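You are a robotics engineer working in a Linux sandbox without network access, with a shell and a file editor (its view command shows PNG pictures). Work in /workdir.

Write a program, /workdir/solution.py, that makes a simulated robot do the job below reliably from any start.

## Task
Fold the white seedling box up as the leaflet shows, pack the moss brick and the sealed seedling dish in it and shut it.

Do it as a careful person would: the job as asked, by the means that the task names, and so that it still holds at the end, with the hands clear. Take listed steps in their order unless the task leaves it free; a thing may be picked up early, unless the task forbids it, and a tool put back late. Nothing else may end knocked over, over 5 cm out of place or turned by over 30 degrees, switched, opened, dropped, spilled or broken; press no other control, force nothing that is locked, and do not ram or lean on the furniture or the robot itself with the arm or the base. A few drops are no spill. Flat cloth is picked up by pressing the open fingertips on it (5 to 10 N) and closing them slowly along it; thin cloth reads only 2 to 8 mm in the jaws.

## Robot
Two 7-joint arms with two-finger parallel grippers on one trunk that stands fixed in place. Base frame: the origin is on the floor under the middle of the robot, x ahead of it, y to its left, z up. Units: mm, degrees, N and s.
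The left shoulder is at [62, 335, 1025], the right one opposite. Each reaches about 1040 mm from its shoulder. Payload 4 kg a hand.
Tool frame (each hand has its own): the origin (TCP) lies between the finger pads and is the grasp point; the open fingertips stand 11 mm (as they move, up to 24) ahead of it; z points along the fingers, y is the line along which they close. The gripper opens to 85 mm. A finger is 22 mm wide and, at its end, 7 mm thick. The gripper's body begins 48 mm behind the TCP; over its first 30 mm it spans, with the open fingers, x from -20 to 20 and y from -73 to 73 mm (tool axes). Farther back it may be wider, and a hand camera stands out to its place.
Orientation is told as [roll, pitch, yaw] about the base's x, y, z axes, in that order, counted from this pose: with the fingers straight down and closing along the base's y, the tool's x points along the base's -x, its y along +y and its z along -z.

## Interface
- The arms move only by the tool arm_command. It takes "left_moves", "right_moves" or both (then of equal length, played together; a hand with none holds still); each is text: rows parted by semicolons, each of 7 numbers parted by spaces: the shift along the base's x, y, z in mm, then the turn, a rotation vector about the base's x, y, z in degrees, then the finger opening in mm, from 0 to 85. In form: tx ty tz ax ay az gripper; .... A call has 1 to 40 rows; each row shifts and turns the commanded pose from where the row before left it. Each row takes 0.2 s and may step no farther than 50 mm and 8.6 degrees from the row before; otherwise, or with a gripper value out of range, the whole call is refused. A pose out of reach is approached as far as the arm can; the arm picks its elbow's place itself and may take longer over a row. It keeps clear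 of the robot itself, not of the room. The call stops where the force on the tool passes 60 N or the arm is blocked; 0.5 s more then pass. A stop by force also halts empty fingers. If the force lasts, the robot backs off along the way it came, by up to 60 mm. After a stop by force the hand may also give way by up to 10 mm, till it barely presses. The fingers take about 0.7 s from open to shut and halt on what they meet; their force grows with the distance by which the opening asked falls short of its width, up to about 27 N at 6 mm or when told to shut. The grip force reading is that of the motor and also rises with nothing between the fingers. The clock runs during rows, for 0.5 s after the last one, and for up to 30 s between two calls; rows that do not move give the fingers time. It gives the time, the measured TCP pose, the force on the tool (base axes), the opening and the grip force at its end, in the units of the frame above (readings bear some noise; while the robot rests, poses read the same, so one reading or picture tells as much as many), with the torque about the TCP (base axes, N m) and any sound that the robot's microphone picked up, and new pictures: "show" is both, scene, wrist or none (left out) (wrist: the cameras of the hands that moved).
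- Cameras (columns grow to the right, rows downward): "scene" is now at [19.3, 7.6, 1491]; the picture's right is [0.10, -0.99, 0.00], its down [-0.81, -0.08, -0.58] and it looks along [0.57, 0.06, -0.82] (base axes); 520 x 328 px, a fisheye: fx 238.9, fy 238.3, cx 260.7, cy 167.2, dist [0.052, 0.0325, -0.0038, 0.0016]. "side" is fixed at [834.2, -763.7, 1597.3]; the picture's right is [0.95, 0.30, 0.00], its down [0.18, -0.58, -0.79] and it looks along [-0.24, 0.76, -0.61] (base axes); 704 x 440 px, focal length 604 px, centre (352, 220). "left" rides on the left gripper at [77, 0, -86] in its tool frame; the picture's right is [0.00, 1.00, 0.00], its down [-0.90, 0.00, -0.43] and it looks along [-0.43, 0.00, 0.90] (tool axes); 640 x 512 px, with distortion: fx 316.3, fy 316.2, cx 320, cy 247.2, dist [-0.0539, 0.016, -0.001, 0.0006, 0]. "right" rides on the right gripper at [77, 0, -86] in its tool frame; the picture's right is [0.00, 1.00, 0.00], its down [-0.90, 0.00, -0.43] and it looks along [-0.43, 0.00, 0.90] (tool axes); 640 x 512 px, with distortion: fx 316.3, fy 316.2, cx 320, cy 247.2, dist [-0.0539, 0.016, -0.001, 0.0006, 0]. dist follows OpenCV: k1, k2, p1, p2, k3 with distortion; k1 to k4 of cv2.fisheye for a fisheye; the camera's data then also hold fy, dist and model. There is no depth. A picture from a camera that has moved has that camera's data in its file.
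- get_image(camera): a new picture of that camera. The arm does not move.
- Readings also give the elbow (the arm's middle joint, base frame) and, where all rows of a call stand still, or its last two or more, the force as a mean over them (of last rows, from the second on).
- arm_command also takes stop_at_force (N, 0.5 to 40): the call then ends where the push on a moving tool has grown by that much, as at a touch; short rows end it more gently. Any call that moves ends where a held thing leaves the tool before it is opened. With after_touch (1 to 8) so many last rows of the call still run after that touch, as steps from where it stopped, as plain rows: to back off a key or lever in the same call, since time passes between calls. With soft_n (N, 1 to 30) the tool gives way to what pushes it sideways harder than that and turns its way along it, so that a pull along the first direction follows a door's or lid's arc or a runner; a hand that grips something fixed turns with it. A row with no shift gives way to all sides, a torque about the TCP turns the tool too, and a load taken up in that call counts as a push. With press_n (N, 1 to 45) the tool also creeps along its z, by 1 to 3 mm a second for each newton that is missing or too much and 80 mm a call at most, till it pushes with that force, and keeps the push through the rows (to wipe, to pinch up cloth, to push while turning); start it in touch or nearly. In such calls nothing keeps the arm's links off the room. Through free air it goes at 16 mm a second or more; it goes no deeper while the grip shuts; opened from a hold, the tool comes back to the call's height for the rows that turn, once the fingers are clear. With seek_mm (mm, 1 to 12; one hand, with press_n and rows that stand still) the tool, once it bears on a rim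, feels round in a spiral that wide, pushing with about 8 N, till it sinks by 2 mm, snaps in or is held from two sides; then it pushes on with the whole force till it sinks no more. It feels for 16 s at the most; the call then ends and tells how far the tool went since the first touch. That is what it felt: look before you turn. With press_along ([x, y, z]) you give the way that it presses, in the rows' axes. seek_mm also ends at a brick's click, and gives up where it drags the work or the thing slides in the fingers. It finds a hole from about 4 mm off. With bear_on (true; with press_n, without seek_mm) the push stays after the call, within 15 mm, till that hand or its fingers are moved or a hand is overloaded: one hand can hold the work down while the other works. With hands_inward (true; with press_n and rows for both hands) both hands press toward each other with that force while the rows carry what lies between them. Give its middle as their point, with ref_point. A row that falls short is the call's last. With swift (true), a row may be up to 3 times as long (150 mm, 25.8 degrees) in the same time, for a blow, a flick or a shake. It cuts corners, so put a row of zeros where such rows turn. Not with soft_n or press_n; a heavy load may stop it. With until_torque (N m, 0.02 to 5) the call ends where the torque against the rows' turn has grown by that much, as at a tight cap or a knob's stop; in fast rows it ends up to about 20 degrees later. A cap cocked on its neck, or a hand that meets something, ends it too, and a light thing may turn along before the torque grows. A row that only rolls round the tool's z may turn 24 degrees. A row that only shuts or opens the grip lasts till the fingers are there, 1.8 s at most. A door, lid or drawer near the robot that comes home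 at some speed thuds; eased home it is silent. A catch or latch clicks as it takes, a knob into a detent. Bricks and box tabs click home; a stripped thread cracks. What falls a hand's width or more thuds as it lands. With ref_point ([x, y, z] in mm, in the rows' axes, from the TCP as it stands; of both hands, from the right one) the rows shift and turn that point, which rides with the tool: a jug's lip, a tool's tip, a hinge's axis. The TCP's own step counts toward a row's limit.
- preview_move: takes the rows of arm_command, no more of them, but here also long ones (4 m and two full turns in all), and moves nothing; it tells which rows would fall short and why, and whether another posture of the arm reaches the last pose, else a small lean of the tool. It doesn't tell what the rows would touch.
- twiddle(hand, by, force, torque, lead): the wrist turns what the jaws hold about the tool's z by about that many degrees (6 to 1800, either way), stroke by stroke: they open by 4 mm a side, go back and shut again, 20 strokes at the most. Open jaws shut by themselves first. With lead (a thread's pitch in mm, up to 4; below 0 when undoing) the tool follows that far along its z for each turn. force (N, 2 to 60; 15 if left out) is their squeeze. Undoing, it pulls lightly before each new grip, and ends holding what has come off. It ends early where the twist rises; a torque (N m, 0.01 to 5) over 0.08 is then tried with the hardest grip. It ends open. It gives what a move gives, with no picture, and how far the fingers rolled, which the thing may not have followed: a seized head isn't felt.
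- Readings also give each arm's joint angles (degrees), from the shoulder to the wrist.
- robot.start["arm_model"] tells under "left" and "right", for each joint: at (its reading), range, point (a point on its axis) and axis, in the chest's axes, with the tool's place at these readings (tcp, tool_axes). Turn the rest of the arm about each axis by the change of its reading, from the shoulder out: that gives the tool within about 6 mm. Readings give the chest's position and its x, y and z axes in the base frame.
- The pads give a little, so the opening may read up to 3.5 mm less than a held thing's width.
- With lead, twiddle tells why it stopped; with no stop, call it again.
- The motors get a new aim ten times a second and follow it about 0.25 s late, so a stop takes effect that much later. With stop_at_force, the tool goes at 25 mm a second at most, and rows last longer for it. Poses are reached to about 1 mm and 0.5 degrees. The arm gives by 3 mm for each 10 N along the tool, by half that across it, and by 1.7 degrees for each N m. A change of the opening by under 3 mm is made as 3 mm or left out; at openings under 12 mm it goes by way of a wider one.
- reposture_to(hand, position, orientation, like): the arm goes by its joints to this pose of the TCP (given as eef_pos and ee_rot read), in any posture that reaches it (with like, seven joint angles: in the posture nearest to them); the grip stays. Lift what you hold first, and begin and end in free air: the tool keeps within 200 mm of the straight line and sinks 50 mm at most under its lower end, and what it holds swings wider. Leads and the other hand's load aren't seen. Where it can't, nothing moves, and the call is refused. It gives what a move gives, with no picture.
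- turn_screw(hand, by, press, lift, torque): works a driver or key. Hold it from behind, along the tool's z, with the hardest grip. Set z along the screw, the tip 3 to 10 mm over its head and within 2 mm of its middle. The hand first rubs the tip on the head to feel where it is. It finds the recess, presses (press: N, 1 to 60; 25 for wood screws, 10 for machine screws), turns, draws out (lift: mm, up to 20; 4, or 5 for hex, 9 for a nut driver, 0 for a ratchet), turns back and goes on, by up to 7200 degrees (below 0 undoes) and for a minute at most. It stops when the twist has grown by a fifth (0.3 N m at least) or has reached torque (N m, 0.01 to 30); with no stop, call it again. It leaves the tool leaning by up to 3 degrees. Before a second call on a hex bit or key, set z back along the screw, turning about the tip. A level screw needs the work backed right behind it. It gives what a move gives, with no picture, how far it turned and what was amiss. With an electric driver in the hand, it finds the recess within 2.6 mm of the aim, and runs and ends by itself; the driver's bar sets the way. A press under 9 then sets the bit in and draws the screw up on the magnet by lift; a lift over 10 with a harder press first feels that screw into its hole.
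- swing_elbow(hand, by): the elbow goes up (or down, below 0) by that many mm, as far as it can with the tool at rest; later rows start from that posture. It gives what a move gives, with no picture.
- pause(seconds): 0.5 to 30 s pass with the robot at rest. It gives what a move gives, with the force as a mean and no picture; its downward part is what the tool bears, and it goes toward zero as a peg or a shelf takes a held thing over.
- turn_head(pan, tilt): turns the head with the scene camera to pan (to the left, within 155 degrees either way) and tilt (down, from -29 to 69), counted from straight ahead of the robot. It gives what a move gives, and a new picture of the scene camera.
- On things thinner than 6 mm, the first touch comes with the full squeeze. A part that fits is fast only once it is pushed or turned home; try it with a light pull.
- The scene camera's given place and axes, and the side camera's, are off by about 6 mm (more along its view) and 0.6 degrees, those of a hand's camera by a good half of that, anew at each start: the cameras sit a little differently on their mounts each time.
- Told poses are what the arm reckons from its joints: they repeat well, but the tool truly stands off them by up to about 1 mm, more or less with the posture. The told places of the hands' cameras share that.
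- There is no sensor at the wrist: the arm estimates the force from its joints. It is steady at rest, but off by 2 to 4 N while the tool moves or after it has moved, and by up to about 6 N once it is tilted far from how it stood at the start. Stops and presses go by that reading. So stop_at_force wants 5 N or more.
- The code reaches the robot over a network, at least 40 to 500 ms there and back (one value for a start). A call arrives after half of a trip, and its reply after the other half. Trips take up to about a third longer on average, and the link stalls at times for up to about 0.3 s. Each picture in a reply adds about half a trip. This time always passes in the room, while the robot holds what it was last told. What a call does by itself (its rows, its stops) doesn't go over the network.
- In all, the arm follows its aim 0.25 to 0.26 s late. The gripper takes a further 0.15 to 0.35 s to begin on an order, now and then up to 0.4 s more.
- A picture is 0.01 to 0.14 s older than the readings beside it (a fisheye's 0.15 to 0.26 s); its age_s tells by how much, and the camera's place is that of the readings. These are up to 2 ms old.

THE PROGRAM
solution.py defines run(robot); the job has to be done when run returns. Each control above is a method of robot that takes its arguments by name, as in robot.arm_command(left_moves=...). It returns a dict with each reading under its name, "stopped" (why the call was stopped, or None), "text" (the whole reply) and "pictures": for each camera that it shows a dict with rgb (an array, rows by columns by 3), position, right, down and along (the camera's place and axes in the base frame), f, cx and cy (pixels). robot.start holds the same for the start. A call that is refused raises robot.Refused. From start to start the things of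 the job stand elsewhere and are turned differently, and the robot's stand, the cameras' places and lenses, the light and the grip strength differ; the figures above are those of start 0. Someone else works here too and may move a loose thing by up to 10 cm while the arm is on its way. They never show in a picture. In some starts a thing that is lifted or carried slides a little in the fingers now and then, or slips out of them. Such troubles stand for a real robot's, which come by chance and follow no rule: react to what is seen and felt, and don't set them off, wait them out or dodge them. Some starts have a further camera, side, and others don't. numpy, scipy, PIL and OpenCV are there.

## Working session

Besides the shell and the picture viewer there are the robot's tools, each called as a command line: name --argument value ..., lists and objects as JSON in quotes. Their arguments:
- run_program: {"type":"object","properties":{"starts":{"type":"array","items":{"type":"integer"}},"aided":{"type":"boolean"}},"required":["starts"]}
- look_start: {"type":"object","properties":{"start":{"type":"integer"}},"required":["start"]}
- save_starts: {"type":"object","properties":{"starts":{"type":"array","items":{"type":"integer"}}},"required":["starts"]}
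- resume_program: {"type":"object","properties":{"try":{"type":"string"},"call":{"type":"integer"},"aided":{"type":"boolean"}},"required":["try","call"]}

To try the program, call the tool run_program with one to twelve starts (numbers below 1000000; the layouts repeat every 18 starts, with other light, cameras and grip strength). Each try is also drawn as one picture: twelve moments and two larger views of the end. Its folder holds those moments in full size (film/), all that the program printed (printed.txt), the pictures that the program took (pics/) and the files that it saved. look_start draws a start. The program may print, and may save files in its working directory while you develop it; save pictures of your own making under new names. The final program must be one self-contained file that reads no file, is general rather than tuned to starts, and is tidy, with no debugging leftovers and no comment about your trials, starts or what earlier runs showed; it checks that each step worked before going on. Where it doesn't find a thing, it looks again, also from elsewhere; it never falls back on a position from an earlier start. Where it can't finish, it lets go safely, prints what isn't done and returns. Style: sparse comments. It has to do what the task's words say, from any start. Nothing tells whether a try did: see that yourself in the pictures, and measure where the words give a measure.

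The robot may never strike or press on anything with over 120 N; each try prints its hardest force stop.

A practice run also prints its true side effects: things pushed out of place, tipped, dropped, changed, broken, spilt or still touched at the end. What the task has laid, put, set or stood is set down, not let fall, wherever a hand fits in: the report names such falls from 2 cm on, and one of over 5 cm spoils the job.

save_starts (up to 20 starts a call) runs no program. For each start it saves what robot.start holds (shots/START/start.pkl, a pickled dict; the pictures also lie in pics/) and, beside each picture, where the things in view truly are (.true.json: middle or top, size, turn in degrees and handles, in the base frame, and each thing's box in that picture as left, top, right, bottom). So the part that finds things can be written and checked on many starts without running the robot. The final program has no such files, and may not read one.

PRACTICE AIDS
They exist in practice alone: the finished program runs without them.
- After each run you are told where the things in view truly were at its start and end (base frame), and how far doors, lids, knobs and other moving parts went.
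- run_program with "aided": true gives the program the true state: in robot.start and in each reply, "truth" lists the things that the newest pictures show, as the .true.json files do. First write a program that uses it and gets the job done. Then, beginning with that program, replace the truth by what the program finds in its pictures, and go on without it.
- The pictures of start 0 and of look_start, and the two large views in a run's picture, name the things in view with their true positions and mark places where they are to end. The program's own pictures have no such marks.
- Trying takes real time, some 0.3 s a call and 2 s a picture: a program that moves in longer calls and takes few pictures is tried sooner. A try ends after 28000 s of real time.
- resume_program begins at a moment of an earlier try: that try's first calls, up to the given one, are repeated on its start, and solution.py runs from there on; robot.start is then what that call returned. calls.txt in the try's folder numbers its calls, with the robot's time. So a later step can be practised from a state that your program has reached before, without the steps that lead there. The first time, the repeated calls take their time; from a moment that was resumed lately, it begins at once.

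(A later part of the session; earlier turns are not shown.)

```bash
cd /workdir; cat src/a_base.py src/b_arms.py src/c_box.py
```

```text
"""Fold the seedling box, pack the moss brick and the dish, and shut the lid.

Box frame: origin on the table under the middle of the box's floor, u to its right,
v toward the lid, z up. Units are mm, degrees and N.
"""
import copy
import re
from collections import Counter, namedtuple

import cv2
import numpy as np
from scipy import ndimage
from scipy.spatial.transform import Rotation

X, Y, Z = np.eye(3)
SIDE = {'right': 1, 'left': -1}
OTHER = {'right': 'left', 'left': 'right'}
TABLE = 740.0

Pose = namedtuple('Pose', 'p R g')


class Trouble(Exception):
    """A step did not go as it should."""


def unit(v):
    v = np.asarray(v, float)
    return v / np.linalg.norm(v, axis=-1, keepdims=True)


def cs(angle):
    return np.cos(np.radians(angle)), np.sin(np.radians(angle))


def wrap(angle, period=360):
    return (angle + period / 2) % period - period / 2


def excess(value, limit, scale):
    return (np.maximum(value - limit, 0) / scale) ** 2


def heading(v):
    return np.degrees(np.arctan2(v[..., 1], v[..., 0]))


def turned(vector):
    return Rotation.from_rotvec(np.array(vector, float), degrees=True).as_matrix()


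def turn_between(R0, R1):
    return Rotation.from_matrix(R1 @ R0.T).as_rotvec(degrees=True)


def spin(angle):
    c, s = cs(angle)
    return np.array([[c, -s, 0], [s, c, 0], [0, 0, 1]])


# ---------------------------------------------------------------- arms

DOWN = np.diag([1.0, -1.0, -1.0])
RPY_ZERO = np.diag([-1.0, 1.0, -1.0])
OUTER, INNER, MIDDLE = (11, 0, 0), (-11, 0, 0), (0, 0, 0)  # fingertip edges: camera side, far side
CAMERA = np.array([77, 0, -86])
SWIVEL = 30


def tool(azimuth, lean_u=0, lean_v=0):
    """Fingers down, camera toward `azimuth`, wrist leaning toward +u and +v."""
    return turned(-lean_v * X) @ turned(lean_u * Y) @ spin(azimuth) @ DOWN


def tool_angles(R):
    lean_u = np.degrees(np.arcsin(-R[0, 2]))
    lean_v = np.degrees(np.arctan2(-R[1, 2], -R[2, 2]))
    return np.array([heading(DOWN @ tool(0, lean_u, lean_v).T @ R[:, 0]), lean_u, lean_v])


def finger_reach(opening):
    """How far the fingertips stand ahead of the TCP."""
    return np.sqrt(57.5 ** 2 - (opening / 2 - 5.5) ** 2) - 33


def hand_spheres(pose):
    """The gripper, its camera and the wrist as rows of x, y, z, radius."""
    p, R, g = pose
    tip, half = finger_reach(min(g, 85)), g / 2
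    chains = [[(0, s * (half + 3), tip - 4, 12), (0, s * (half + 8), tip - 38, 15), (0, s * (half / 3 + 42), -62, 23)] for s in (-1, 1)]
    chains += [[(0, 0, -80, 36), (0, 0, -190, 48), (0, 0, -310, 55)]]
    spheres = np.vstack([np.linspace(a, b, 4) for chain in chains for a, b in zip(chain, chain[1:])] + [(84, 0, -98, 27)])
    return np.c_[p + spheres[:, :3] @ R.T, spheres[:, 3]]


class Frame:
    """A frame on the table, mirrored so that hand `a` works on its +u side and `b` on the other."""

    def __init__(self, place, a='right'):
        self.a, self.b = a, OTHER[a]
        self.origin = np.array([place[0], place[1], TABLE])
        self.axes = spin(place[2]) @ np.diag([SIDE[a], 1, 1])

    def __call__(self, u, v, z, R, g=0, edge=MIDDLE):
        """The pose that puts this edge of the fingertips at (u, v, z)."""
        offset = R @ (np.array(edge, float) + finger_reach(g) * Z)
        return Pose(self.origin + self.axes @ (np.array([u, v, z], float) - offset),
                    self.axes @ R @ np.diag([1, SIDE[self.a], 1]), g)

    def way(self, u, v, z):
        return self.axes @ np.array([u, v, z], float)

    def local(self, point):
        return self.axes.T @ (point - self.origin)


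class Linkage:
    """Kinematics of one arm."""

    def __init__(self, model, chest, side):
        self.side = side
        self.zero, self.range = np.array(model['at']), np.array(model['range'])
        self.points, self.axes = np.array(model['point']) + chest, np.array(model['axis'])
        self.tcp, self.R = np.array(model['tcp']) + chest, np.array(model['tool_axes']).T
        self.shoulder = self.points[1]
        self.upper, self.fore, self.hand = np.linalg.norm(
            np.diff([*self.points[1::2], self.tcp], axis=0), axis=1)

    def forward(self, q):
        R, t, points, axes = np.eye(3), np.zeros(3), [], []
        for point, axis, angle in zip(self.points, self.axes, q - self.zero):
            points.append(R @ point + t)
            axes.append(R @ axis)
            Q = turned(unit(axis) * angle)
            t, R = t + R @ (point - Q @ point), R @ Q
        return R @ self.tcp + t, R @ self.R, np.array(points), np.array(axes)

    def circle(self, wrist):
        along = unit(wrist - self.shoulder)
        up = unit(Z - along[..., 2:] * along)
        return along, up, self.side * np.cross(along, up)

    def swivel(self, q):
        """The elbow's angle outward from straight above the line from shoulder to wrist."""
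        points = self.forward(q)[2]
        _, up, out = self.circle(points[5])
        arm = points[3] - self.shoulder
        return np.degrees(np.arctan2(arm @ out, arm @ up))

    def posture(self, p, R):
        """Wrist, elbow, stretch and last joint's angle for TCP poses, with the elbow a little out."""
        wrist = p - self.hand * R[..., 2]
        stretch = np.linalg.norm(wrist - self.shoulder, axis=-1)
        along, up, out = self.circle(wrist)
        d = np.minimum(stretch, self.upper + self.fore - 1)[..., None]
        ahead = (self.upper ** 2 - self.fore ** 2 + d ** 2) / (2 * d)
        c, s = cs(SWIVEL)
        elbow = self.shoulder + ahead * along + np.sqrt(np.maximum(self.upper ** 2 - ahead ** 2, 0)) * (c * up + s * out)
        fore = wrist - elbow
        roll = np.degrees(np.arctan2((fore * R[..., 1]).sum(-1), (fore * R[..., 0]).sum(-1)))
        return wrist, elbow, stretch, self.side * roll

    def strain(self, p, R):
        """How awkward TCP poses are: 0 is easy, from about 1 on the arm is near a limit."""
        wrist, _, stretch, roll = self.posture(p, R)
        return (excess(stretch, 675, 45) + excess(stretch, 718, 8) + excess(np.abs(roll), 135, 30) + excess(np.abs(roll), 165, 8)
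                + excess(-stretch, -340, 60) + excess(-wrist[..., 0], -255, 45) + excess(self.side * wrist[..., 1], 150, 120))

    def within_reach(self, pose):
        """The pose, drawn level toward the shoulder if it is too far."""
        wrist, _, stretch, _ = self.posture(pose.p, pose.R)
        return pose._replace(p=pose.p + 1.3 * max(0, stretch - 720) * unit((self.shoulder - wrist) * [1, 1, 0]))

    def solve(self, p, R, q):
        q = np.array(q, float)
        for _ in range(60):
            tcp, axes_now, points, axes = self.forward(q)
            swivel = self.swivel(q)
            miss = np.r_[(p - tcp) / 300, np.radians(turn_between(axes_now, R)), np.radians(SWIVEL - swivel)]
            if np.abs(miss).max() < 2e-3:
                return q if np.all((q > self.range[:, 0]) & (q < self.range[:, 1])) else None
            slope = [10 * (self.swivel(q + 0.1 * d) - swivel) for d in np.eye(7)[:4]] + [0, 0, 0]
            J = np.vstack([np.cross(axes, tcp - points).T / 300, axes.T, slope])
            step = np.degrees(J.T @ np.linalg.solve(J @ J.T + 1e-3 * np.eye(7), miss))
            q += step * min(1, 20 / np.abs(step).max())
        return None


class Arms:
    """Keeps the commanded poses and turns waypoints into rows."""

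    def __init__(self, robot):
        self.robot, self.reply, self.clicks = robot, robot.start, 0
        chest = np.array(self.reply['chest position'])
        self.linkage = {h: Linkage(robot.start['arm_model'][h], chest, SIDE[h]) for h in SIDE}
        self.doubt = dict.fromkeys(SIDE, 0.2)
        self.aim = {h: self.measured(h)._replace(g=min(85.0, self.width(h))) for h in SIDE}

    def hear(self, reply):
        self.reply = reply
        self.clicks += len(re.findall('heard:.*click', reply['text']))

    def measured(self, h):
        R = Rotation.from_euler('xyz', self.reply[h + '_ee_rot'], degrees=True).as_matrix() @ RPY_ZERO
        return Pose(np.array(self.reply[h + '_eef_pos']), R, self.width(h))

    def width(self, h):
        return self.reply[h + '_grip_width']

    def force(self, h):
        return np.array(self.reply[h + '_ft_force'])

    def joints(self, h):
        return np.array(self.reply[h + '_joint angles'])

    def spheres(self):
        spheres = []
        for h in SIDE:
            shoulder, elbow, wrist = np.c_[self.linkage[h].forward(self.joints(h))[2][1::2], [60, 60, 55]]
            spheres += [hand_spheres(self.measured(h)), np.linspace(shoulder, elbow, 7), np.linspace(elbow, wrist, 6)]
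        return np.vstack(spheres)

    def tip(self, h, edge=MIDDLE):
        p, R, g = self.measured(h)
        return p + R @ (np.array(edge) + finger_reach(min(g, 85)) * Z)

    def shifted(self, h, by=(0, 0, 0), g=None):
        p, R, now = self.aim[h]
        return Pose(p + by, R, now if g is None else g)

    def anchor(self, h):
        """Take the measured pose as the commanded one, which the robot has changed by itself."""
        self.aim[h] = self.measured(h)._replace(g=self.aim[h].g)
        self.doubt[h] = 100.0

    def settle(self, h):
        """In free air the measured place tells the commanded one."""
        gain = self.doubt[h] / (self.doubt[h] + 0.2)
        self.aim[h] = self.shifted(h, gain * (self.measured(h).p - self.aim[h].p))
        self.doubt[h] = max(0.1, (1 - gain) * self.doubt[h])

    def rows(self, paths, step):
        rows = []
        now = {h: self.aim[h] for h in paths}
        for k in range(max(map(len, paths.values()))):
            goal = {h: path[min(k, len(path) - 1)] for h, path in paths.items()}
            leg = {h: np.r_[goal[h].p - now[h].p, turn_between(now[h].R, goal[h].R)] for h in paths}
            size = max(max(np.linalg.norm(d[:3]) / step, np.linalg.norm(d[3:]) / 8) for d in leg.values())
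            n = max(1, int(np.ceil(size - 1e-6)))
            rows += [(k, {h: np.r_[leg[h] / n, goal[h].g] for h in paths})] * n
            now = goal
        return rows

    def play(self, paths, step=45, carrying=False, **options):
        """Run waypoints for one or both hands. True if a force that was asked for ended the move."""
        rows = self.rows(paths, step)
        for first in range(0, len(rows), 40):
            batch = rows[first:first + 40]
            moves = {h + '_moves': ';'.join(' '.join('%.3f' % x for x in row[h]) for _, row in batch) for h in paths}
            self.hear(self.robot.arm_command(**moves, **options))
            stopped = self.reply['stopped']
            last = re.search(r'row (\d+)', stopped or '')
            batch = batch[:int(last.group(1))] if last else batch
            for h in paths:
                p, R, _ = self.aim[h]
                for _, row in batch:
                    p, R = p + row[h][:3], turned(row[h][3:6]) @ R
                self.aim[h] = Pose(p, R, batch[-1][1][h][6])
                if 'press_n' in options:
                    self.aim[h], self.doubt[h] = self.aim[h]._replace(p=self.measured(h).p), 100.0
            short = re.search(r'short by ([\d.]+) mm', self.reply['text'])
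            if not stopped and not short:
                continue
            for h in paths:
                self.anchor(h)
            if stopped and 'as much as was asked' in stopped:
                return True
            if stopped and 'left the tool' in stopped and not carrying:
                rest = {h: path[min(batch[-1][0], len(path) - 1):] for h, path in paths.items()}
                return self.play(rest, step, **options)
            raise Trouble(stopped or 'a pose is out of reach')
        return False

    def move(self, h, *path, **options):
        return self.play({h: path}, **options)

    def free(self, h, *path, **options):
        """A move that ends in free air."""
        self.move(h, *path, **options)
        self.settle(h)

    def grip(self, h, opening, **options):
        self.move(h, *[self.shifted(h, g=opening)] * 3, **options)

    def wait(self, seconds):
        self.hear(self.robot.pause(seconds=seconds))

    def bear(self, h, force, shear=(0, 0, 0)):
        rows = [self.shifted(h, share * np.array(shear)) for share in (0, 0, 0, 0.5, 1, 1)]
        self.move(h, *rows, press_n=force, press_along=[0, 0, -1], bear_on=True)

    def route(self, h, goal, height):
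        """Up to `height`, across and down, rolling the way that the last joint allows."""
        start = self.aim[h]
        first, change = tool_angles(start.R), tool_angles(goal.R) - tool_angles(start.R)
        roll = SIDE[h] * (self.linkage[h].posture(goal.p, goal.R)[3] - self.joints(h)[6])
        change[0] = roll + wrap(change[0] - roll)
        p0, p1 = [np.r_[q.p[:2], max(q.p[2], TABLE + height + 24)] for q in (start, goal)]
        across = [Pose(p0 + (p1 - p0) * t, tool(*first + change * t), goal.g) for t in (0.25, 0.5, 0.75, 1)]
        return [*map(self.linkage[h].within_reach, [start._replace(p=p0), *across]), goal]

    def travel(self, goals, height=0, **options):
        self.play({h: self.route(h, goal, height) for h, goal in goals.items()}, **options)
        for h in goals:
            self.settle(h)

    def park(self, *hands):
        poses = {h: Frame((410, 0, -90), h)(390, 0, 300, tool(5, 14), 85) for h in hands}
        self.travel(poses, 200)
        for h in hands:
            self.mind_elbow(h)

    def viewpoint(self, h, target, azimuth, distance):
        """An easy pose from which the hand's camera sees the target clear of the fingers."""
        leans = np.array([(u, v) for u in range(-40, 41, 10) for v in range(-40, 41, 10)])
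        R = np.array([tool(azimuth, *lean) for lean in leans])
        p = target - R @ (CAMERA + distance * unit([-0.3, 0, 1]))
        best = np.argmin(self.linkage[h].strain(p, R) + (leans ** 2).sum(1) / 2500)
        return Pose(p[best], R[best], 85)

    def mind_elbow(self, h):
        """Bring an elbow that has wandered back to a little outward."""
        if 5 < self.linkage[h].swivel(self.joints(h)) < 75:
            return
        p, R, _ = self.aim[h]
        q = self.linkage[h].solve(p, R, self.joints(h))
        if q is None:
            return
        rpy = Rotation.from_matrix(R @ RPY_ZERO).as_euler('xyz', degrees=True)
        try:
            self.reply = self.robot.reposture_to(hand=h, position=p.tolist(), orientation=rpy.tolist(), like=q.tolist())
        except self.robot.Refused:
            return
        if self.reply['stopped']:
            self.anchor(h)
        else:
            self.doubt[h] = 0.2


# ---------------------------------------------------------------- the box

HALF_U, HALF_V, WALL, RIDGE, INNER_WALL = 86.5, 66.5, 41.0, 7.0, 38.0
LID_U, LID, WING, FLAP, TAB, CARD = 82.0, 122.8, 33.0, 32.7, 3.0, 2.8
LID_FOLD = HALF_V + WALL
FLAP_FOLD = LID_FOLD + LID
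LOCKED, SHUT = {'front': 89.5, 'top': 92, 'inner': 87}, {'back': 87, 'lid': 93, 'flap': 86}

Panel = namedtuple('Panel', 'parent fold outward corners cut')


def blank_panels():
    """Each panel as it lies flat: its fold, its corners and which of its edges are cut."""
    def whole(parent, fold, outward, half, cut):
        corners = half + [(-u, v) for u, v in half[::-1]]
        return Panel(parent, fold, outward, corners, cut + cut[-2::-1] + '0')

    panels = {
        'floor': whole(None, (0, 0), (0, 1), [(HALF_U, -HALF_V), (HALF_U, HALF_V)], '00'),
        'front': whole('floor', (0, -HALF_V), (0, -1), [(87.3, -HALF_V), (87.3, -107.5)], '10'),
        'top': whole('front', (0, -107.5), (0, -1), [(85, -107.5), (85, -114.5)], '00'),
        'inner': whole('top', (0, -114.5), (0, -1), [(83, -114.5), (80, -152.5)], '11'),
        'back': whole('floor', (0, HALF_V), (0, 1), [(HALF_U, HALF_V), (HALF_U, LID_FOLD)], '10'),
        'lid': whole('back', (0, LID_FOLD), (0, 1), [(LID_U, LID_FOLD), (LID_U, FLAP_FOLD)], '00'),
        'flap': whole('lid', (0, FLAP_FOLD), (0, 1), [(77, FLAP_FOLD), (66, FLAP_FOLD + FLAP)], '11'),
    }
    for h, s in SIDE.items():
        def half(parent, fold, outward, corners, cut):
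            return Panel(parent, (s * fold[0], fold[1]), (s * outward[0], outward[1]),
                         [(s * u, v) for u, v in corners], cut)
        panels[h + ' side'] = half('floor', (HALF_U, 0), (1, 0), [
            (HALF_U, -63.2), (127.5, -63.2), (127.5, 63.2), (HALF_U, 63.2)], '0100')
        panels[h + ' front ear'] = half(h + ' side', (0, -63.2), (0, -1), [
            (88.5, -63.2), (88.5, -115), (115.5, -115), (125.5, -95), (125.5, -63.2)], '11110')
        panels[h + ' back ear'] = half(h + ' side', (0, 63.2), (0, 1), [
            (88.5, 63.2), (88.5, 110.5), (117.5, 110.5), (125.5, 91), (125.5, 63.2)], '11110')
        panels[h + ' wing'] = half('lid', (LID_U, 0), (1, 0), [
            (LID_U, 112), (88, 114), (105, 130), (115, 150), (115, 211), (LID_U, 223)], '011110')
    return panels


PANELS = blank_panels()
NAMES = list(PANELS)
HINGES = NAMES[1:]
SLOTS = [[(s * u, v) for u, v in ((29.5, -62.5), (66, -62.5), (66, -58), (29.5, -58))] for s in (-1, 1)]

Item = namedtuple('Item', 'name length width slot')
BRICK, DISH = Item('moss brick', 75, 48, -33), Item('seedling dish', 54, 54, 42)
ITEM_HEIGHT = 17


def sides_of(corners):
    """Start, end and outward normal of each side of a convex polygon."""
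    start = np.c_[corners, np.zeros(len(corners))]
    end = np.roll(start, -1, axis=0)
    normal = unit(np.cross(end - start, Z))
    return start, end, normal * np.sign(((start - start.mean(0)) * normal).sum(1, keepdims=True))


def edge_samples(spacing=5):
    """Points along all edges: panel, place, outward normal, and the panel across the fold (-1 cut, -2 slot)."""
    rows = []

    def add(k, start, end, normal, across):
        length = np.linalg.norm(end - start)
        n = max(1, round((length - 4) / spacing))
        rows.extend((k, start + (end - start) * (2 + (length - 4) * (i + 0.5) / n) / length, normal, across) for i in range(n))

    for k, (name, panel) in enumerate(PANELS.items()):
        for start, end, normal, cut in zip(*sides_of(panel.corners), panel.cut):
            folds = [j for j, (other, p) in enumerate(PANELS.items()) if p.parent and name in (other, p.parent)
                     and max(abs((q[:2] - p.fold) @ p.outward) for q in (start, end)) < 0.1]
            if cut == '1':
                add(k, start, end, normal, -1)
            elif folds:
                add(k, start, end, normal, folds[0] if folds[0] != k else NAMES.index(panel.parent))
    for slot in SLOTS:
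        for start, end, normal in zip(*sides_of(slot)):
            add(0, start, end, -normal, -2)
    panel, point, normal, across = (np.array(column) for column in zip(*rows))
    point[(point[:, 1] < -152) & (np.abs(np.abs(point[:, 0]) - 47) < 17), 1] -= TAB
    return panel, point, normal, across


def half_planes():
    planes = np.zeros((len(PANELS), 6, 3))
    for k, panel in enumerate(PANELS.values()):
        start, _, normal = sides_of(panel.corners)
        planes[k, :len(start)] = np.c_[normal[:, :2], -(start * normal).sum(1)]
    return planes


def family(name):
    """The panel and all that hang on it."""
    return [name] + [kin for child, panel in PANELS.items() if panel.parent == name for kin in family(child)]


EDGE_PANEL, EDGE_POINT, EDGE_NORMAL, EDGE_ACROSS = edge_samples()
HALF_PLANES = half_planes()
LID_POINT = np.mgrid[-70:71:14, LID_FOLD + 12:FLAP_FOLD:14, 0:1].reshape(3, -1).T


class Box:
    """Where the box is and how far each panel is folded. Tipped, it lies on its back wall."""

    def __init__(self, place, angle=None, tipped=False):
        self.place = np.array([place[0], place[1], wrap(place[2])], float)
        self.angle = dict(angle or dict.fromkeys(HINGES, 0.0))
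        self.tipped = tipped

    def but(self, place=None, angle=(), tipped=None):
        return Box(self.place if place is None else place, {**self.angle, **dict(angle)}, self.tipped if tipped is None else tipped)

    def locked(self):
        """Only its tabs keep the front wall upright."""
        return bool(self.angle['front'] > 78)

    def shut(self):
        """Only its flap keeps the lid down."""
        return bool(self.angle['back'] + self.angle['lid'] > 170)

    def loose_folds(self):
        held = family('front') * self.locked() + family('back') * self.shut()
        return [name for name in HINGES if name not in held]

    def frames(self):
        """For each panel, the turn and shift that take its flat mid-plane to the base frame."""
        frames = {'floor': np.eye(4)}
        for name in HINGES:
            parent, fold, outward = PANELS[name][:3]
            (c, s), out, hinge = cs(self.angle[name]), np.r_[outward, 0], np.eye(4)
            hinge[:3, :3] += (c - 1) * (np.outer(out, out) + np.outer(Z, Z)) + s * (np.outer(Z, out) - np.outer(out, Z))
            hinge[:3, 3] = (np.eye(3) - hinge[:3, :3])[:, :2] @ fold
            frames[name] = frames[parent] @ hinge
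        base = np.eye(4)
        base[:3] = np.c_[spin(self.place[2]), [*self.place[:2], TABLE + CARD / 2]]
        if self.tipped:
            base = base @ np.linalg.inv(frames['back'])
        T = base @ np.array(list(frames.values()))
        return T[:, :3, :3], T[:, :3, 3]

    def points(self):
        """Points along the panels' edges and across the lid."""
        (R, t), k, lid = self.frames(), EDGE_PANEL[::3], NAMES.index('lid')
        return np.vstack([np.einsum('nij,nj->ni', R[k], EDGE_POINT[::3]) + t[k], LID_POINT @ R[lid].T + t[lid]])

    def height(self):
        return self.points()[:, 2].max() - TABLE

    def outside_tray(self, xy):
        """How far these points are outside the walls."""
        return (np.abs((xy - self.place[:2]) @ spin(self.place[2])[:2, :2]) - [HALF_U, HALF_V]).max(-1)
```

```bash
cd /workdir; cat src/f_steps.py
```

```text
# ---------------------------------------------------------------- folding

TIP_CORNERS = np.array([[x, s * y, z] for x in (-11, 11) for s in (-1, 1) for y, z in ((7, 0), (13, -6))], float)


def first_corner(R, normal):
    """The corner of the shut fingertips that first meets a face with this normal."""
    return TIP_CORNERS[np.argmin(TIP_CORNERS @ R.T @ normal)]


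def front_point(front, top, inner, along, off=1.5):
    """(v, z) of a point on the outside of the inner front wall."""
    v, z = -HALF_V, CARD / 2
    for angle, length in ((front, WALL), (front + top, RIDGE), (front + top + inner, along)):
        c, s = cs(angle)
        v, z = v - length * c, z + length * s
    return v - off * s, z - off * c


def lid_point(*parts):
    """(v, z) of a point on the outside of the lid or its flap, from (angle, length) of each panel."""
    v, z, total = HALF_V, CARD / 2, 0
    for angle, length in parts:
        total += angle
        c, s = cs(total)
        v, z = v + length * c, z + length * s
    return np.array([v + CARD / 2 * s, z - CARD / 2 * c])


class Folder:
    """The folds, each written for hand `a` on the +u side of a mirrored frame."""

    def __init__(self, arms, eyes, planner):
        self.arms, self.eyes, self.planner = arms, eyes, planner

    @property
    def box(self):
        return self.eyes.box

    def frame(self, a):
        return Frame(self.box.place, a)

    def look(self, a, *hands):
        self.eyes.look(hands or SIDE)
        return self.frame(a)

    def hold(self, h, pose, force):
        """Come down on the card, feeling for anything in the way, and keep it pressed down, braced against the other hand."""
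        self.arms.move(h, pose._replace(p=np.r_[pose.p[:2], self.arms.aim[h].p[2]]))
        if self.arms.move(h, pose, stop_at_force=12) and self.arms.measured(h).p[2] > pose.p[2] + 6:
            raise Trouble('something is under the holding hand')
        self.arms.bear(h, force, PAR.get('shear', 4) * unit((self.arms.aim[OTHER[h]].p - pose.p) * [1, 1, 0]))

    def pinned(self, a, *hands):
        """The frame of a box that is held; it must still be where the holding hand expected it."""
        before = self.box
        w = self.look(a, *hands)
        if shifted_by(before, self.box) > 14:
            raise Trouble('the box has been moved')
        return w

    def let_go(self, h, rise=85):
        g = min(85, self.arms.aim[h].g + 8)
        self.arms.free(h, self.arms.shifted(h, 15 * Z, g), self.arms.shifted(h, rise * Z, g))

    def crease(self, h, at, width, start, end, dwell=0):
        """Raise a flat panel by its edge, then bend it to `end`. at(r, z, lean): r runs out from the fold.

        The longer the card is kept bent, the less it springs back.
        """
        arms = self.arms
        if start < 22:
            arms.move(h, at(width + 8, 70), at(width + 5, 8), at(width + 3.5, -4))
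            arc = [at(3.5 + width * cs(t)[0], width * cs(t)[1]) for t in range(8, 49, 8)]
            inward = unit(at(0, 0).p - at(10, 0).p)
            self.note('down %s' % arms.force(OTHER[h]), h, INNER)
            unload = [at(width + 3.5, z) for z in (-4, -4, -3, -3, -2, -1.3, -0.6, 0, 1, 2.5)]
            arms.move(h, *unload, *arc, press_n=15, press_along=inward.tolist())
            self.note('pried %s' % arms.force(OTHER[h]), h, INNER)
            arms.free(h, at(width + 12, 26))
        else:
            arms.move(h, at(width + 12, 70))

        def against(t):
            c, s = cs(t)
            if t <= 90:
                return at((width - 3 * c) * c + 1.5 * s, width * s - 11, max(0, t - 50) / 4)
            r = width - 11
            return at(r * c + 1.5 * s, 1.5 + r * s - 1.5 * c, np.clip(min((t - 50) / 4, (170 - t) / 2), 0, 20))

        arms.move(h, at(width + 8, 2), *map(against, range(20, end, 10)), against(end), against(end))
        if dwell:
            arms.wait(dwell)
        self.note('deepest', h, INNER)
        back = [against(t) for t in (150, 120, 100, 85) if t < end]
        arms.free(h, *back, at(15 if end > 160 else 40, 35, 15), at(40, 90, 10))

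    def fold_side(self, side):
        (a, b, swing), w = self.planner.hands_for('sides', side), self.frame(side)
        holder = swing @ tool(180, -22)
        self.eyes.expect({side + ' side': 95, side + ' front ear': -43, side + ' back ear': -43})
        self.arms.travel({a: w(150, 0, 100, tool(0)), b: w(-35, 0, 90, holder, 50, OUTER)}, 85)
        w = self.look(side)
        self.hold(b, w(-35, 0, 7, holder, 50, OUTER), 36)
        w = self.pinned(side, a)
        self.crease(a, lambda r, z, lean=0: w(HALF_U + r, 0, z, tool(0, lean), 0, INNER),
                    WALL, self.box.angle[side + ' side'], 180, 12)
        self.let_go(b)
        self.eyes.judge()

    def fold_ears(self, side):
        arms, (a, b, swing), w = self.arms, self.planner.hands_for('sides', side), self.frame(side)
        holder, R = swing @ tool(180, -25), tool(0, 10)
        self.eyes.expect({side + ' side': 92, side + ' front ear': 87, side + ' back ear': 87})
        arms.travel({a: w(125, 0, 100, R), b: w(-40, 0, 90, holder, 20, OUTER)}, 85)
        w = self.look(side)
        self.hold(b, w(-40, 0, 7, holder, 20, OUTER), 36)
        w = self.pinned(side, a)
        for end, name in ((-1, side + ' front ear'), (1, side + ' back ear')):
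            if self.box.angle[name] > 84:
                continue
            sweep = [(146, 90, 18), (120, 94, 16), (90, 97, 14), (65, 90, 10), (50, 65, 9), (50, 42, 9), (58, 26, 9),
                     (67, 18, 9), (73, 16, 9), (73, 16, 9), (48, 14, 12), (44, 14, 30), (44, 14, 80)]
            arms.free(a, w(146, end * 90, 80, R), *[w(u, end * v, z, R) for u, v, z in sweep])
        arms.free(a, *[w(u, 0, z, R, 0, INNER) for u, z in ((112, 80), (112, 28), (95, 28), (85, 28), (85, 28), (100, 30), (110, 100))])
        self.let_go(b)
        self.eyes.judge()

    def raise_front(self, a):
        """Pry the inner wall off the table, then lift the front wall by it."""
        arms, w = self.arms, self.frame(a)
        holder = tool(90, 0, 30)
        self.eyes.expect({'front': 35, 'top': 3, 'inner': 30}, {'top': 3, 'inner': 30})

        def at(v, z, lean=0):
            return w(0, v, z, tool(90, 0, -lean), 0, OUTER)

        arms.travel({w.a: at(-165, 100), w.b: w(0, 5, 100, holder, 44, OUTER)}, 90)
        w = self.look(a)
        self.hold(w.b, w(0, 5, 7, holder, 44, OUTER), 42)
        w = self.pinned(a)
        rest = self.box.angle['inner']
        if rest < 22:
            arms.move(a, at(-162, 8), at(-158, -3.5), at(-153, -3), at(-150, -2))
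            self.note('down', a, OUTER)
            was = 0
            for angles, dip in (((0, 0, 0, 0, 0, 2, 4, 7, 12, 18, 26), 5), ((32, 38, 44, 50, 52), 32)):
                arc = [w.way(0, -39 * (cs(t)[0] - cs(was)[0]), 39 * (cs(t)[1] - cs(was)[1])) for t in angles]
                arms.move(a, *[arms.shifted(a, by) for by in arc], press_n=18,
                          press_along=w.way(0, cs(dip)[0], -cs(dip)[1]).tolist())
                was = angles[-1]
            self.note('pried', a, OUTER)
            arms.move(a, at(-133, 23), *[at(PAR.get('push', -127), 21)] * 3)
            arms.wait(3)
            self.note('pushed', a, OUTER)
            arms.free(a, at(-156, 36), at(-180, 36))
            rest = 30
        bent = 1.4 * rest + 6

        def lift(front, top, inner, back=0):
            if front + top + inner < 70:
                v, z = front_point(front, top, inner, INNER_WALL, 0) + 9 * np.array([cs(20)[1], -cs(20)[0]])
            else:
                v, z = front_point(front, top, inner, 31)
            return at(v - back, max(z, 8.5), 20)

        rising = [(0, 1, rest, 12), (0, 1, rest), (10, 5, bent - 3), *[(t, 7, bent) for t in (22, 34, 46, 58, 70, 80)]]
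        arms.move(a, *[lift(*q) for q in [*rising, (55, 4, rest + 6), (35, 2, rest, 10)] for _ in range(3)])
        arms.free(a, at(-150, 110, 10))
        self.let_go(w.b, 90)
        self.eyes.judge()

    def roll_front(self, a):
        """Roll the front wall over the ears, squeeze it flat and press its tabs into the slots."""
        arms, w = self.arms, self.frame(a)
        holder, sprung = tool(90, 0, 26), [{'front': 52, 'top': 40, 'inner': 76}, {'front': 46, 'top': 10, 'inner': 45}]
        self.eyes.expect(*sprung)
        arms.travel({a: w(50, -120, 110, tool(0, 12)), w.b: w(-20, 25, 100, holder, 24, OUTER)}, 90)
        w = self.look(a)
        self.hold(w.b, w(-20, 25, 7, holder, 24, OUTER), 36)
        w = self.pinned(a); w.origin += w.way(*OFFSET)

        def finger(v, z, back):
            return w(27, v, z, tool(0, 8, back))

        def wipe(top, inner, along, back, deep):
            c, s = cs(90 + top + inner)
            normal, R = np.array([0, -s, -c]), tool(0, 8, back)
            return finger(*front_point(90, top, inner, along, CARD / 2 - deep - R @ first_corner(R, normal) @ normal), back)

        def astride(inside, outside, z, back=0):
            gap = inside - outside
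            return w(38, inside - gap / 2, z + gap / 2 * cs(back)[1], tool(0, 20, back), gap, OUTER)

        closing = (-40, -75, 29), (-46, -73, 23), (-50, -72, 16), (-55, -71, 15)
        if self.box.angle['top'] + self.box.angle['inner'] < 75:
            raising = (-165, 90, -10), (-160, 30, -18), (-138, 34, -18), (-118, 42, -15), (-98, 50, -9), (-82, 56, -3)
            wiping = (5, 25, 13, 0, 1), (10, 42, 17, 2, 3), (15, 52, 21, 6, 3.5), (20, 60, 25, 10, 3), (20, 70, 28, 13, 3)
            straddling = (-37, -37, 47, 12), (-36, -55, 46, 12), (-36, -68, 45, 12), (-35, -80, 44, 10), (-34, -77, 35, 3)
            arms.move(a, *[finger(*q) for q in raising], *[wipe(*q) for q in wiping for _ in range(2)])
        else:
            straddling = (-20, -82, 44, -15), (-7, -69, 51, -15), (-32, -69, 46, -15), (-34, -72, 38, -5)
            arms.move(a, *[astride(*q, -15) for q in ((-40, -115, 100), (-40, -115, 42), (-32, -98, 42))])
        self.note('wipe', a)
        arms.move(a, *[astride(*q) for q in (*straddling, *closing) for _ in range(3)])
        self.note('straddle', a)
        arms.grip(a, 0)
        for _ in range(3):
            if 12 < arms.width(a) < 26:  # the tabs have caught on the floor
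                arms.move(a, *[arms.shifted(a, 3 * Z)] * 3)
        self.note('squeezed', a)
        if not 6 < arms.width(a) < 12:
            raise Trouble('the front wall is not between the fingers')
        self.let_go(w.b, 70)
        if self.press_tabs(w):
            self.eyes.expect(LOCKED, *sprung)
        arms.grip(a, 36)
        arms.free(a, arms.shifted(a, w.way(12, 0, 35)), arms.shifted(a, w.way(35, 0, 95)))
        arms.free(w.b, arms.shifted(w.b, 60 * Z))
        self.eyes.judge()

    def press_tabs(self, w):
        """Both hands push the squeezed wall down till its tabs click. Easing the grip lets them find their slots."""
        arms, R = self.arms, tool(90, -20, 15)
        arms.free(w.b, w(-55, -62, 75, R), w(-55, -62, 54, R))
        clicks = arms.clicks
        for force in (25, 45):
            arms.bear(w.b, force)
        for _ in range(5):
            for force in (45, 2):
                arms.bear(w.a, force)
                self.note('press', w.a)
            if arms.clicks > clicks:
                return True
            arms.grip(w.a, 14)
            arms.wait(2)
            self.note('eased', w.a)
            arms.grip(w.a, 0)
        return False

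    def raise_back(self, a):
        """Hold the back wall down and tip the tray up against it."""
        arms, w = self.arms, self.frame(a)
        holder, R = tool(90, 0, 36), tool(90, 0, -20)
        self.eyes.expect({'back': 35}, tipped=True)

        def on_front(angle, far=131, high=30):
            c, s = cs(angle)
            return w(0, HALF_V - far * c + high * s, CARD / 2 + far * s + high * c, R, 0, OUTER)

        arms.travel({w.a: on_front(0, 150, 100), w.b: w(0, 103, 90, holder, 40, OUTER)}, 90)
        w = self.look(a)
        self.hold(w.b, w(0, 103, 7, holder, 40, OUTER), 30)
        w = self.pinned(a)
        arms.free(a, on_front(0, 150, 70), on_front(0, 145), *[on_front(t) for t in range(0, 91, 5)], on_front(90),
                  *[on_front(t, 134) for t in (80, 70, 60, 50, 42)], on_front(40, 175))
        self.let_go(w.b, 110)
        self.eyes.judge()

    def fold_wing(self, side):
        (a, b, swing), w = self.planner.hands_for('wings', side), self.frame(side)
        holder = swing @ tool(180, -25)
        self.eyes.expect({side + ' wing': 98})
        self.arms.travel({a: w(140, 180, 100, tool(0)), b: w(-35, 180, 90, holder, 30, OUTER)}, 85)
        w = self.look(side)
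        self.hold(b, w(-35, 180, 7, holder, 30, OUTER), 36)
        w = self.pinned(side, a)
        self.crease(a, lambda r, z, lean=0: w(LID_U + r, 180, z, tool(0, lean), 0, INNER),
                    WING, self.box.angle[side + ' wing'], 185, 2.5)
        self.let_go(b)
        self.eyes.judge()

    def fold_flap(self, a):
        """Only a light crease: the flap's spring is what keeps the lid shut."""
        w = self.frame(a)
        holder = tool(0, 30)
        self.eyes.expect({'flap': 45})
        self.arms.travel({w.b: w(-30, 270, 100, tool(90)), w.a: w(32, 155, 90, holder, 20, OUTER)}, 85)
        w = self.look(a)
        self.hold(w.a, w(32, 155, 7, holder, 20, OUTER), 36)
        w = self.pinned(a, w.b)
        self.crease(w.b, lambda r, z, lean=0: w(-18, FLAP_FOLD + r, z, tool(90, 0, lean), 0, INNER),
                    FLAP, self.box.angle['flap'], 100)
        self.arms.travel({w.b: w(-110, 220, 110, tool(135))})
        self.let_go(w.a)
        self.eyes.judge()

    def set_tray_down(self, h):
        arms, w = self.arms, self.frame(h)
        R = tool(90)
        self.eyes.expect({}, tipped=False)
        arms.travel({h: w(0, 60, 160, R)}, 150)
        arms.move(h, w(0, 28, 60, R))
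        arms.move(h, w(0, 28, 5, R), step=6)
        arms.free(h, w(0, 0, 140, R))
        self.eyes.judge([h])

    def raise_lid(self, a):
        """Hand `a` holds the tray by a side while `b` brings the lid forward, till it holds it by its edge."""
        arms, w = self.arms, self.frame(a)
        R = tool(90, 0, 6)

        def on_side(out, g):
            return w(HALF_U, -35 - out * cs(25)[1], 26 + out * cs(25)[0], tool(270, 0, -25), g)

        def on_edge(back, lid, dv, dz):
            return w(-45, *lid_point((back, WALL), (lid, LID + 1.3)) + (dv, dz), R, 0, INNER)

        def behind(back, lid, along=110):
            return on_edge(back, lid, 0, -14) if back + lid < 89 else w(-45, *lid_point((back, WALL), (lid, along)), R, 0, INNER)

        arms.travel({a: on_side(90, 30), w.b: w(-60, 215, 200, R)}, 190)
        w = self.look(a)
        arms.move(a, on_side(40, 30))
        if arms.move(a, on_side(0, 30), stop_at_force=8):
            raise Trouble('a finger has come down on something')
        arms.grip(a, 0)
        if arms.width(a) < 0.8:
            raise Trouble('the side wall is not between the fingers')
        arms.move(a, arms.shifted(a, -4 * Z))
        back, lid = self.box.angle['back'], min(self.box.angle['lid'], 30)
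        arms.move(w.b, on_edge(back, lid, 22, 40), on_edge(back, lid, 22, -14), *[behind(t, lid) for t in np.linspace(back, 87, 8)],
                  *[behind(90, t) for t in np.arange(lid, 37, 6)], behind(90, 37, 117), behind(90, 38, 125), *[on_edge(90, 38, -9, -0.5)] * 2)
        self.note('seated %.1f' % arms.width(a), w.b)
        arms.grip(a, 20)
        arms.free(a, on_side(40, 20), w(150, -100, 110, tool(270, 0, -25)))
        arms.move(w.b, on_edge(90, 44, -9, -0.5), on_edge(90, 50, -9, -0.5))
        self.note('50', w.b)

    def shut_lid(self, a):
        """One finger guides the flap in behind the front wall, the other presses the lid; hand `b` backs the box."""
        arms, w = self.arms, self.frame(a)

        def astride(v, z, lean=15):
            return w(44, v, z, tool(0, 6, -lean), 45, (0, 22.5, 0))

        def on_flap(lid, flap):
            return astride(*lid_point((90, WALL), (lid, LID), (flap, 22)))

        def backstop(v, z):
            return w(0, v, z, tool(90, 0, 12), 80, INNER)

        self.eyes.expect(SHUT, {'back': 52, 'lid': 46, 'flap': 52}, {'back': 48, 'lid': 22})
        self.raise_lid(a)
        w = self.frame(a)
        arms.travel({a: w(130, -60, 160, tool(0, 6, -15), 45)})
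        arms.move(a, astride(-48, 145), on_flap(51, 55))
        self.note('taken', a)
        arms.move(w.b, arms.shifted(w.b, w.way(0, 5, 20)), w(-45, 60, 140, tool(90, 0, 12), 80))
        arms.move(w.b, backstop(90, 80), backstop(78, 32), backstop(67.5, 32))
        self.note('backstop', w.b)
        give, inward = 0, w.way(0, 1, 0)
        for q in [(56, 72), (62, 86), (66, 99), (69, 107), (69, 107), (72, 105), (75, 103)]:
            pose = on_flap(*q)
            arms.move(a, pose._replace(p=pose.p + give * inward))
            give = min(12, give + (pose.p - arms.measured(a).p + arms.measured(w.b).p - backstop(67.5, 32).p) @ inward)
            self.note('tuck %.1f' % give, a)
        arms.move(a, astride(give - 55, 49), astride(give / 2 - 57, 48, 8), astride(-58, 46, 0), astride(-59, 43, 0), stop_at_force=25)
        self.note('down', a)
        if arms.tip(a)[2] > TABLE + 49:
            raise Trouble('the flap is not inside the front wall')
        arms.play({a: [astride(-60, 60, 0), astride(-75, 150, 0)], w.b: [backstop(90, 40), backstop(100, 150)]})
        self.eyes.judge()

    def slide(self, shift):
        """Press a fingertip on the flat blank and draw it over the table. It lags behind the finger."""
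        arms, start = self.arms, self.box.place
        h = 'left' if start[1] > 0 else 'right'

        def on_floor(z):
            return Pose(np.r_[laid_out(self.box.place[None], [(0, 54)])[0, 0], TABLE + finger_reach(0) + z], tool(-30 * SIDE[h]), 0)

        arms.park(OTHER[h])
        arms.travel({h: on_floor(90)}, 85)
        self.look(h, h)
        self.hold(h, on_floor(5), 15)
        arms.move(h, arms.shifted(h, shift), step=6, press_n=15)
        arms.free(h, arms.shifted(h, 140 * Z))
        self.eyes.box = self.box.but(self.box.place + 0.85 * shift)
        self.eyes.look([h], 30)

    def drag(self, h, pinch, way):
        """Take the box by a raised side and draw it over the table."""
        arms = self.arms

        def on_side(place, out, g):
            p, R = (part[0] for part in carried(pinch, place[None]))
            return Pose(p - out * R[:, 2], R, g)

        arms.park(OTHER[h])
        arms.travel({h: on_side(self.box.place, 85, 30)}, max(85, self.box.height() + 15))
        arms.mind_elbow(h)
        self.pinned(h, h)
        arms.move(h, on_side(self.box.place, 30, 30))
        if arms.move(h, on_side(self.box.place, 0, 30), stop_at_force=8):
            raise Trouble('a finger has come down on something')
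        arms.grip(h, 0)
        if arms.width(h) < 0.8:
            raise Trouble('the side wall is not between the fingers')
        arms.move(h, *[on_side(place, 0, 0) for place in way], step=20)
        arms.grip(h, 30)
        arms.free(h, on_side(way[-1], 30, 30), on_side(way[-1], 85, 30))
        self.eyes.box = self.box.but(way[-1])
        self.look(h, h)
```

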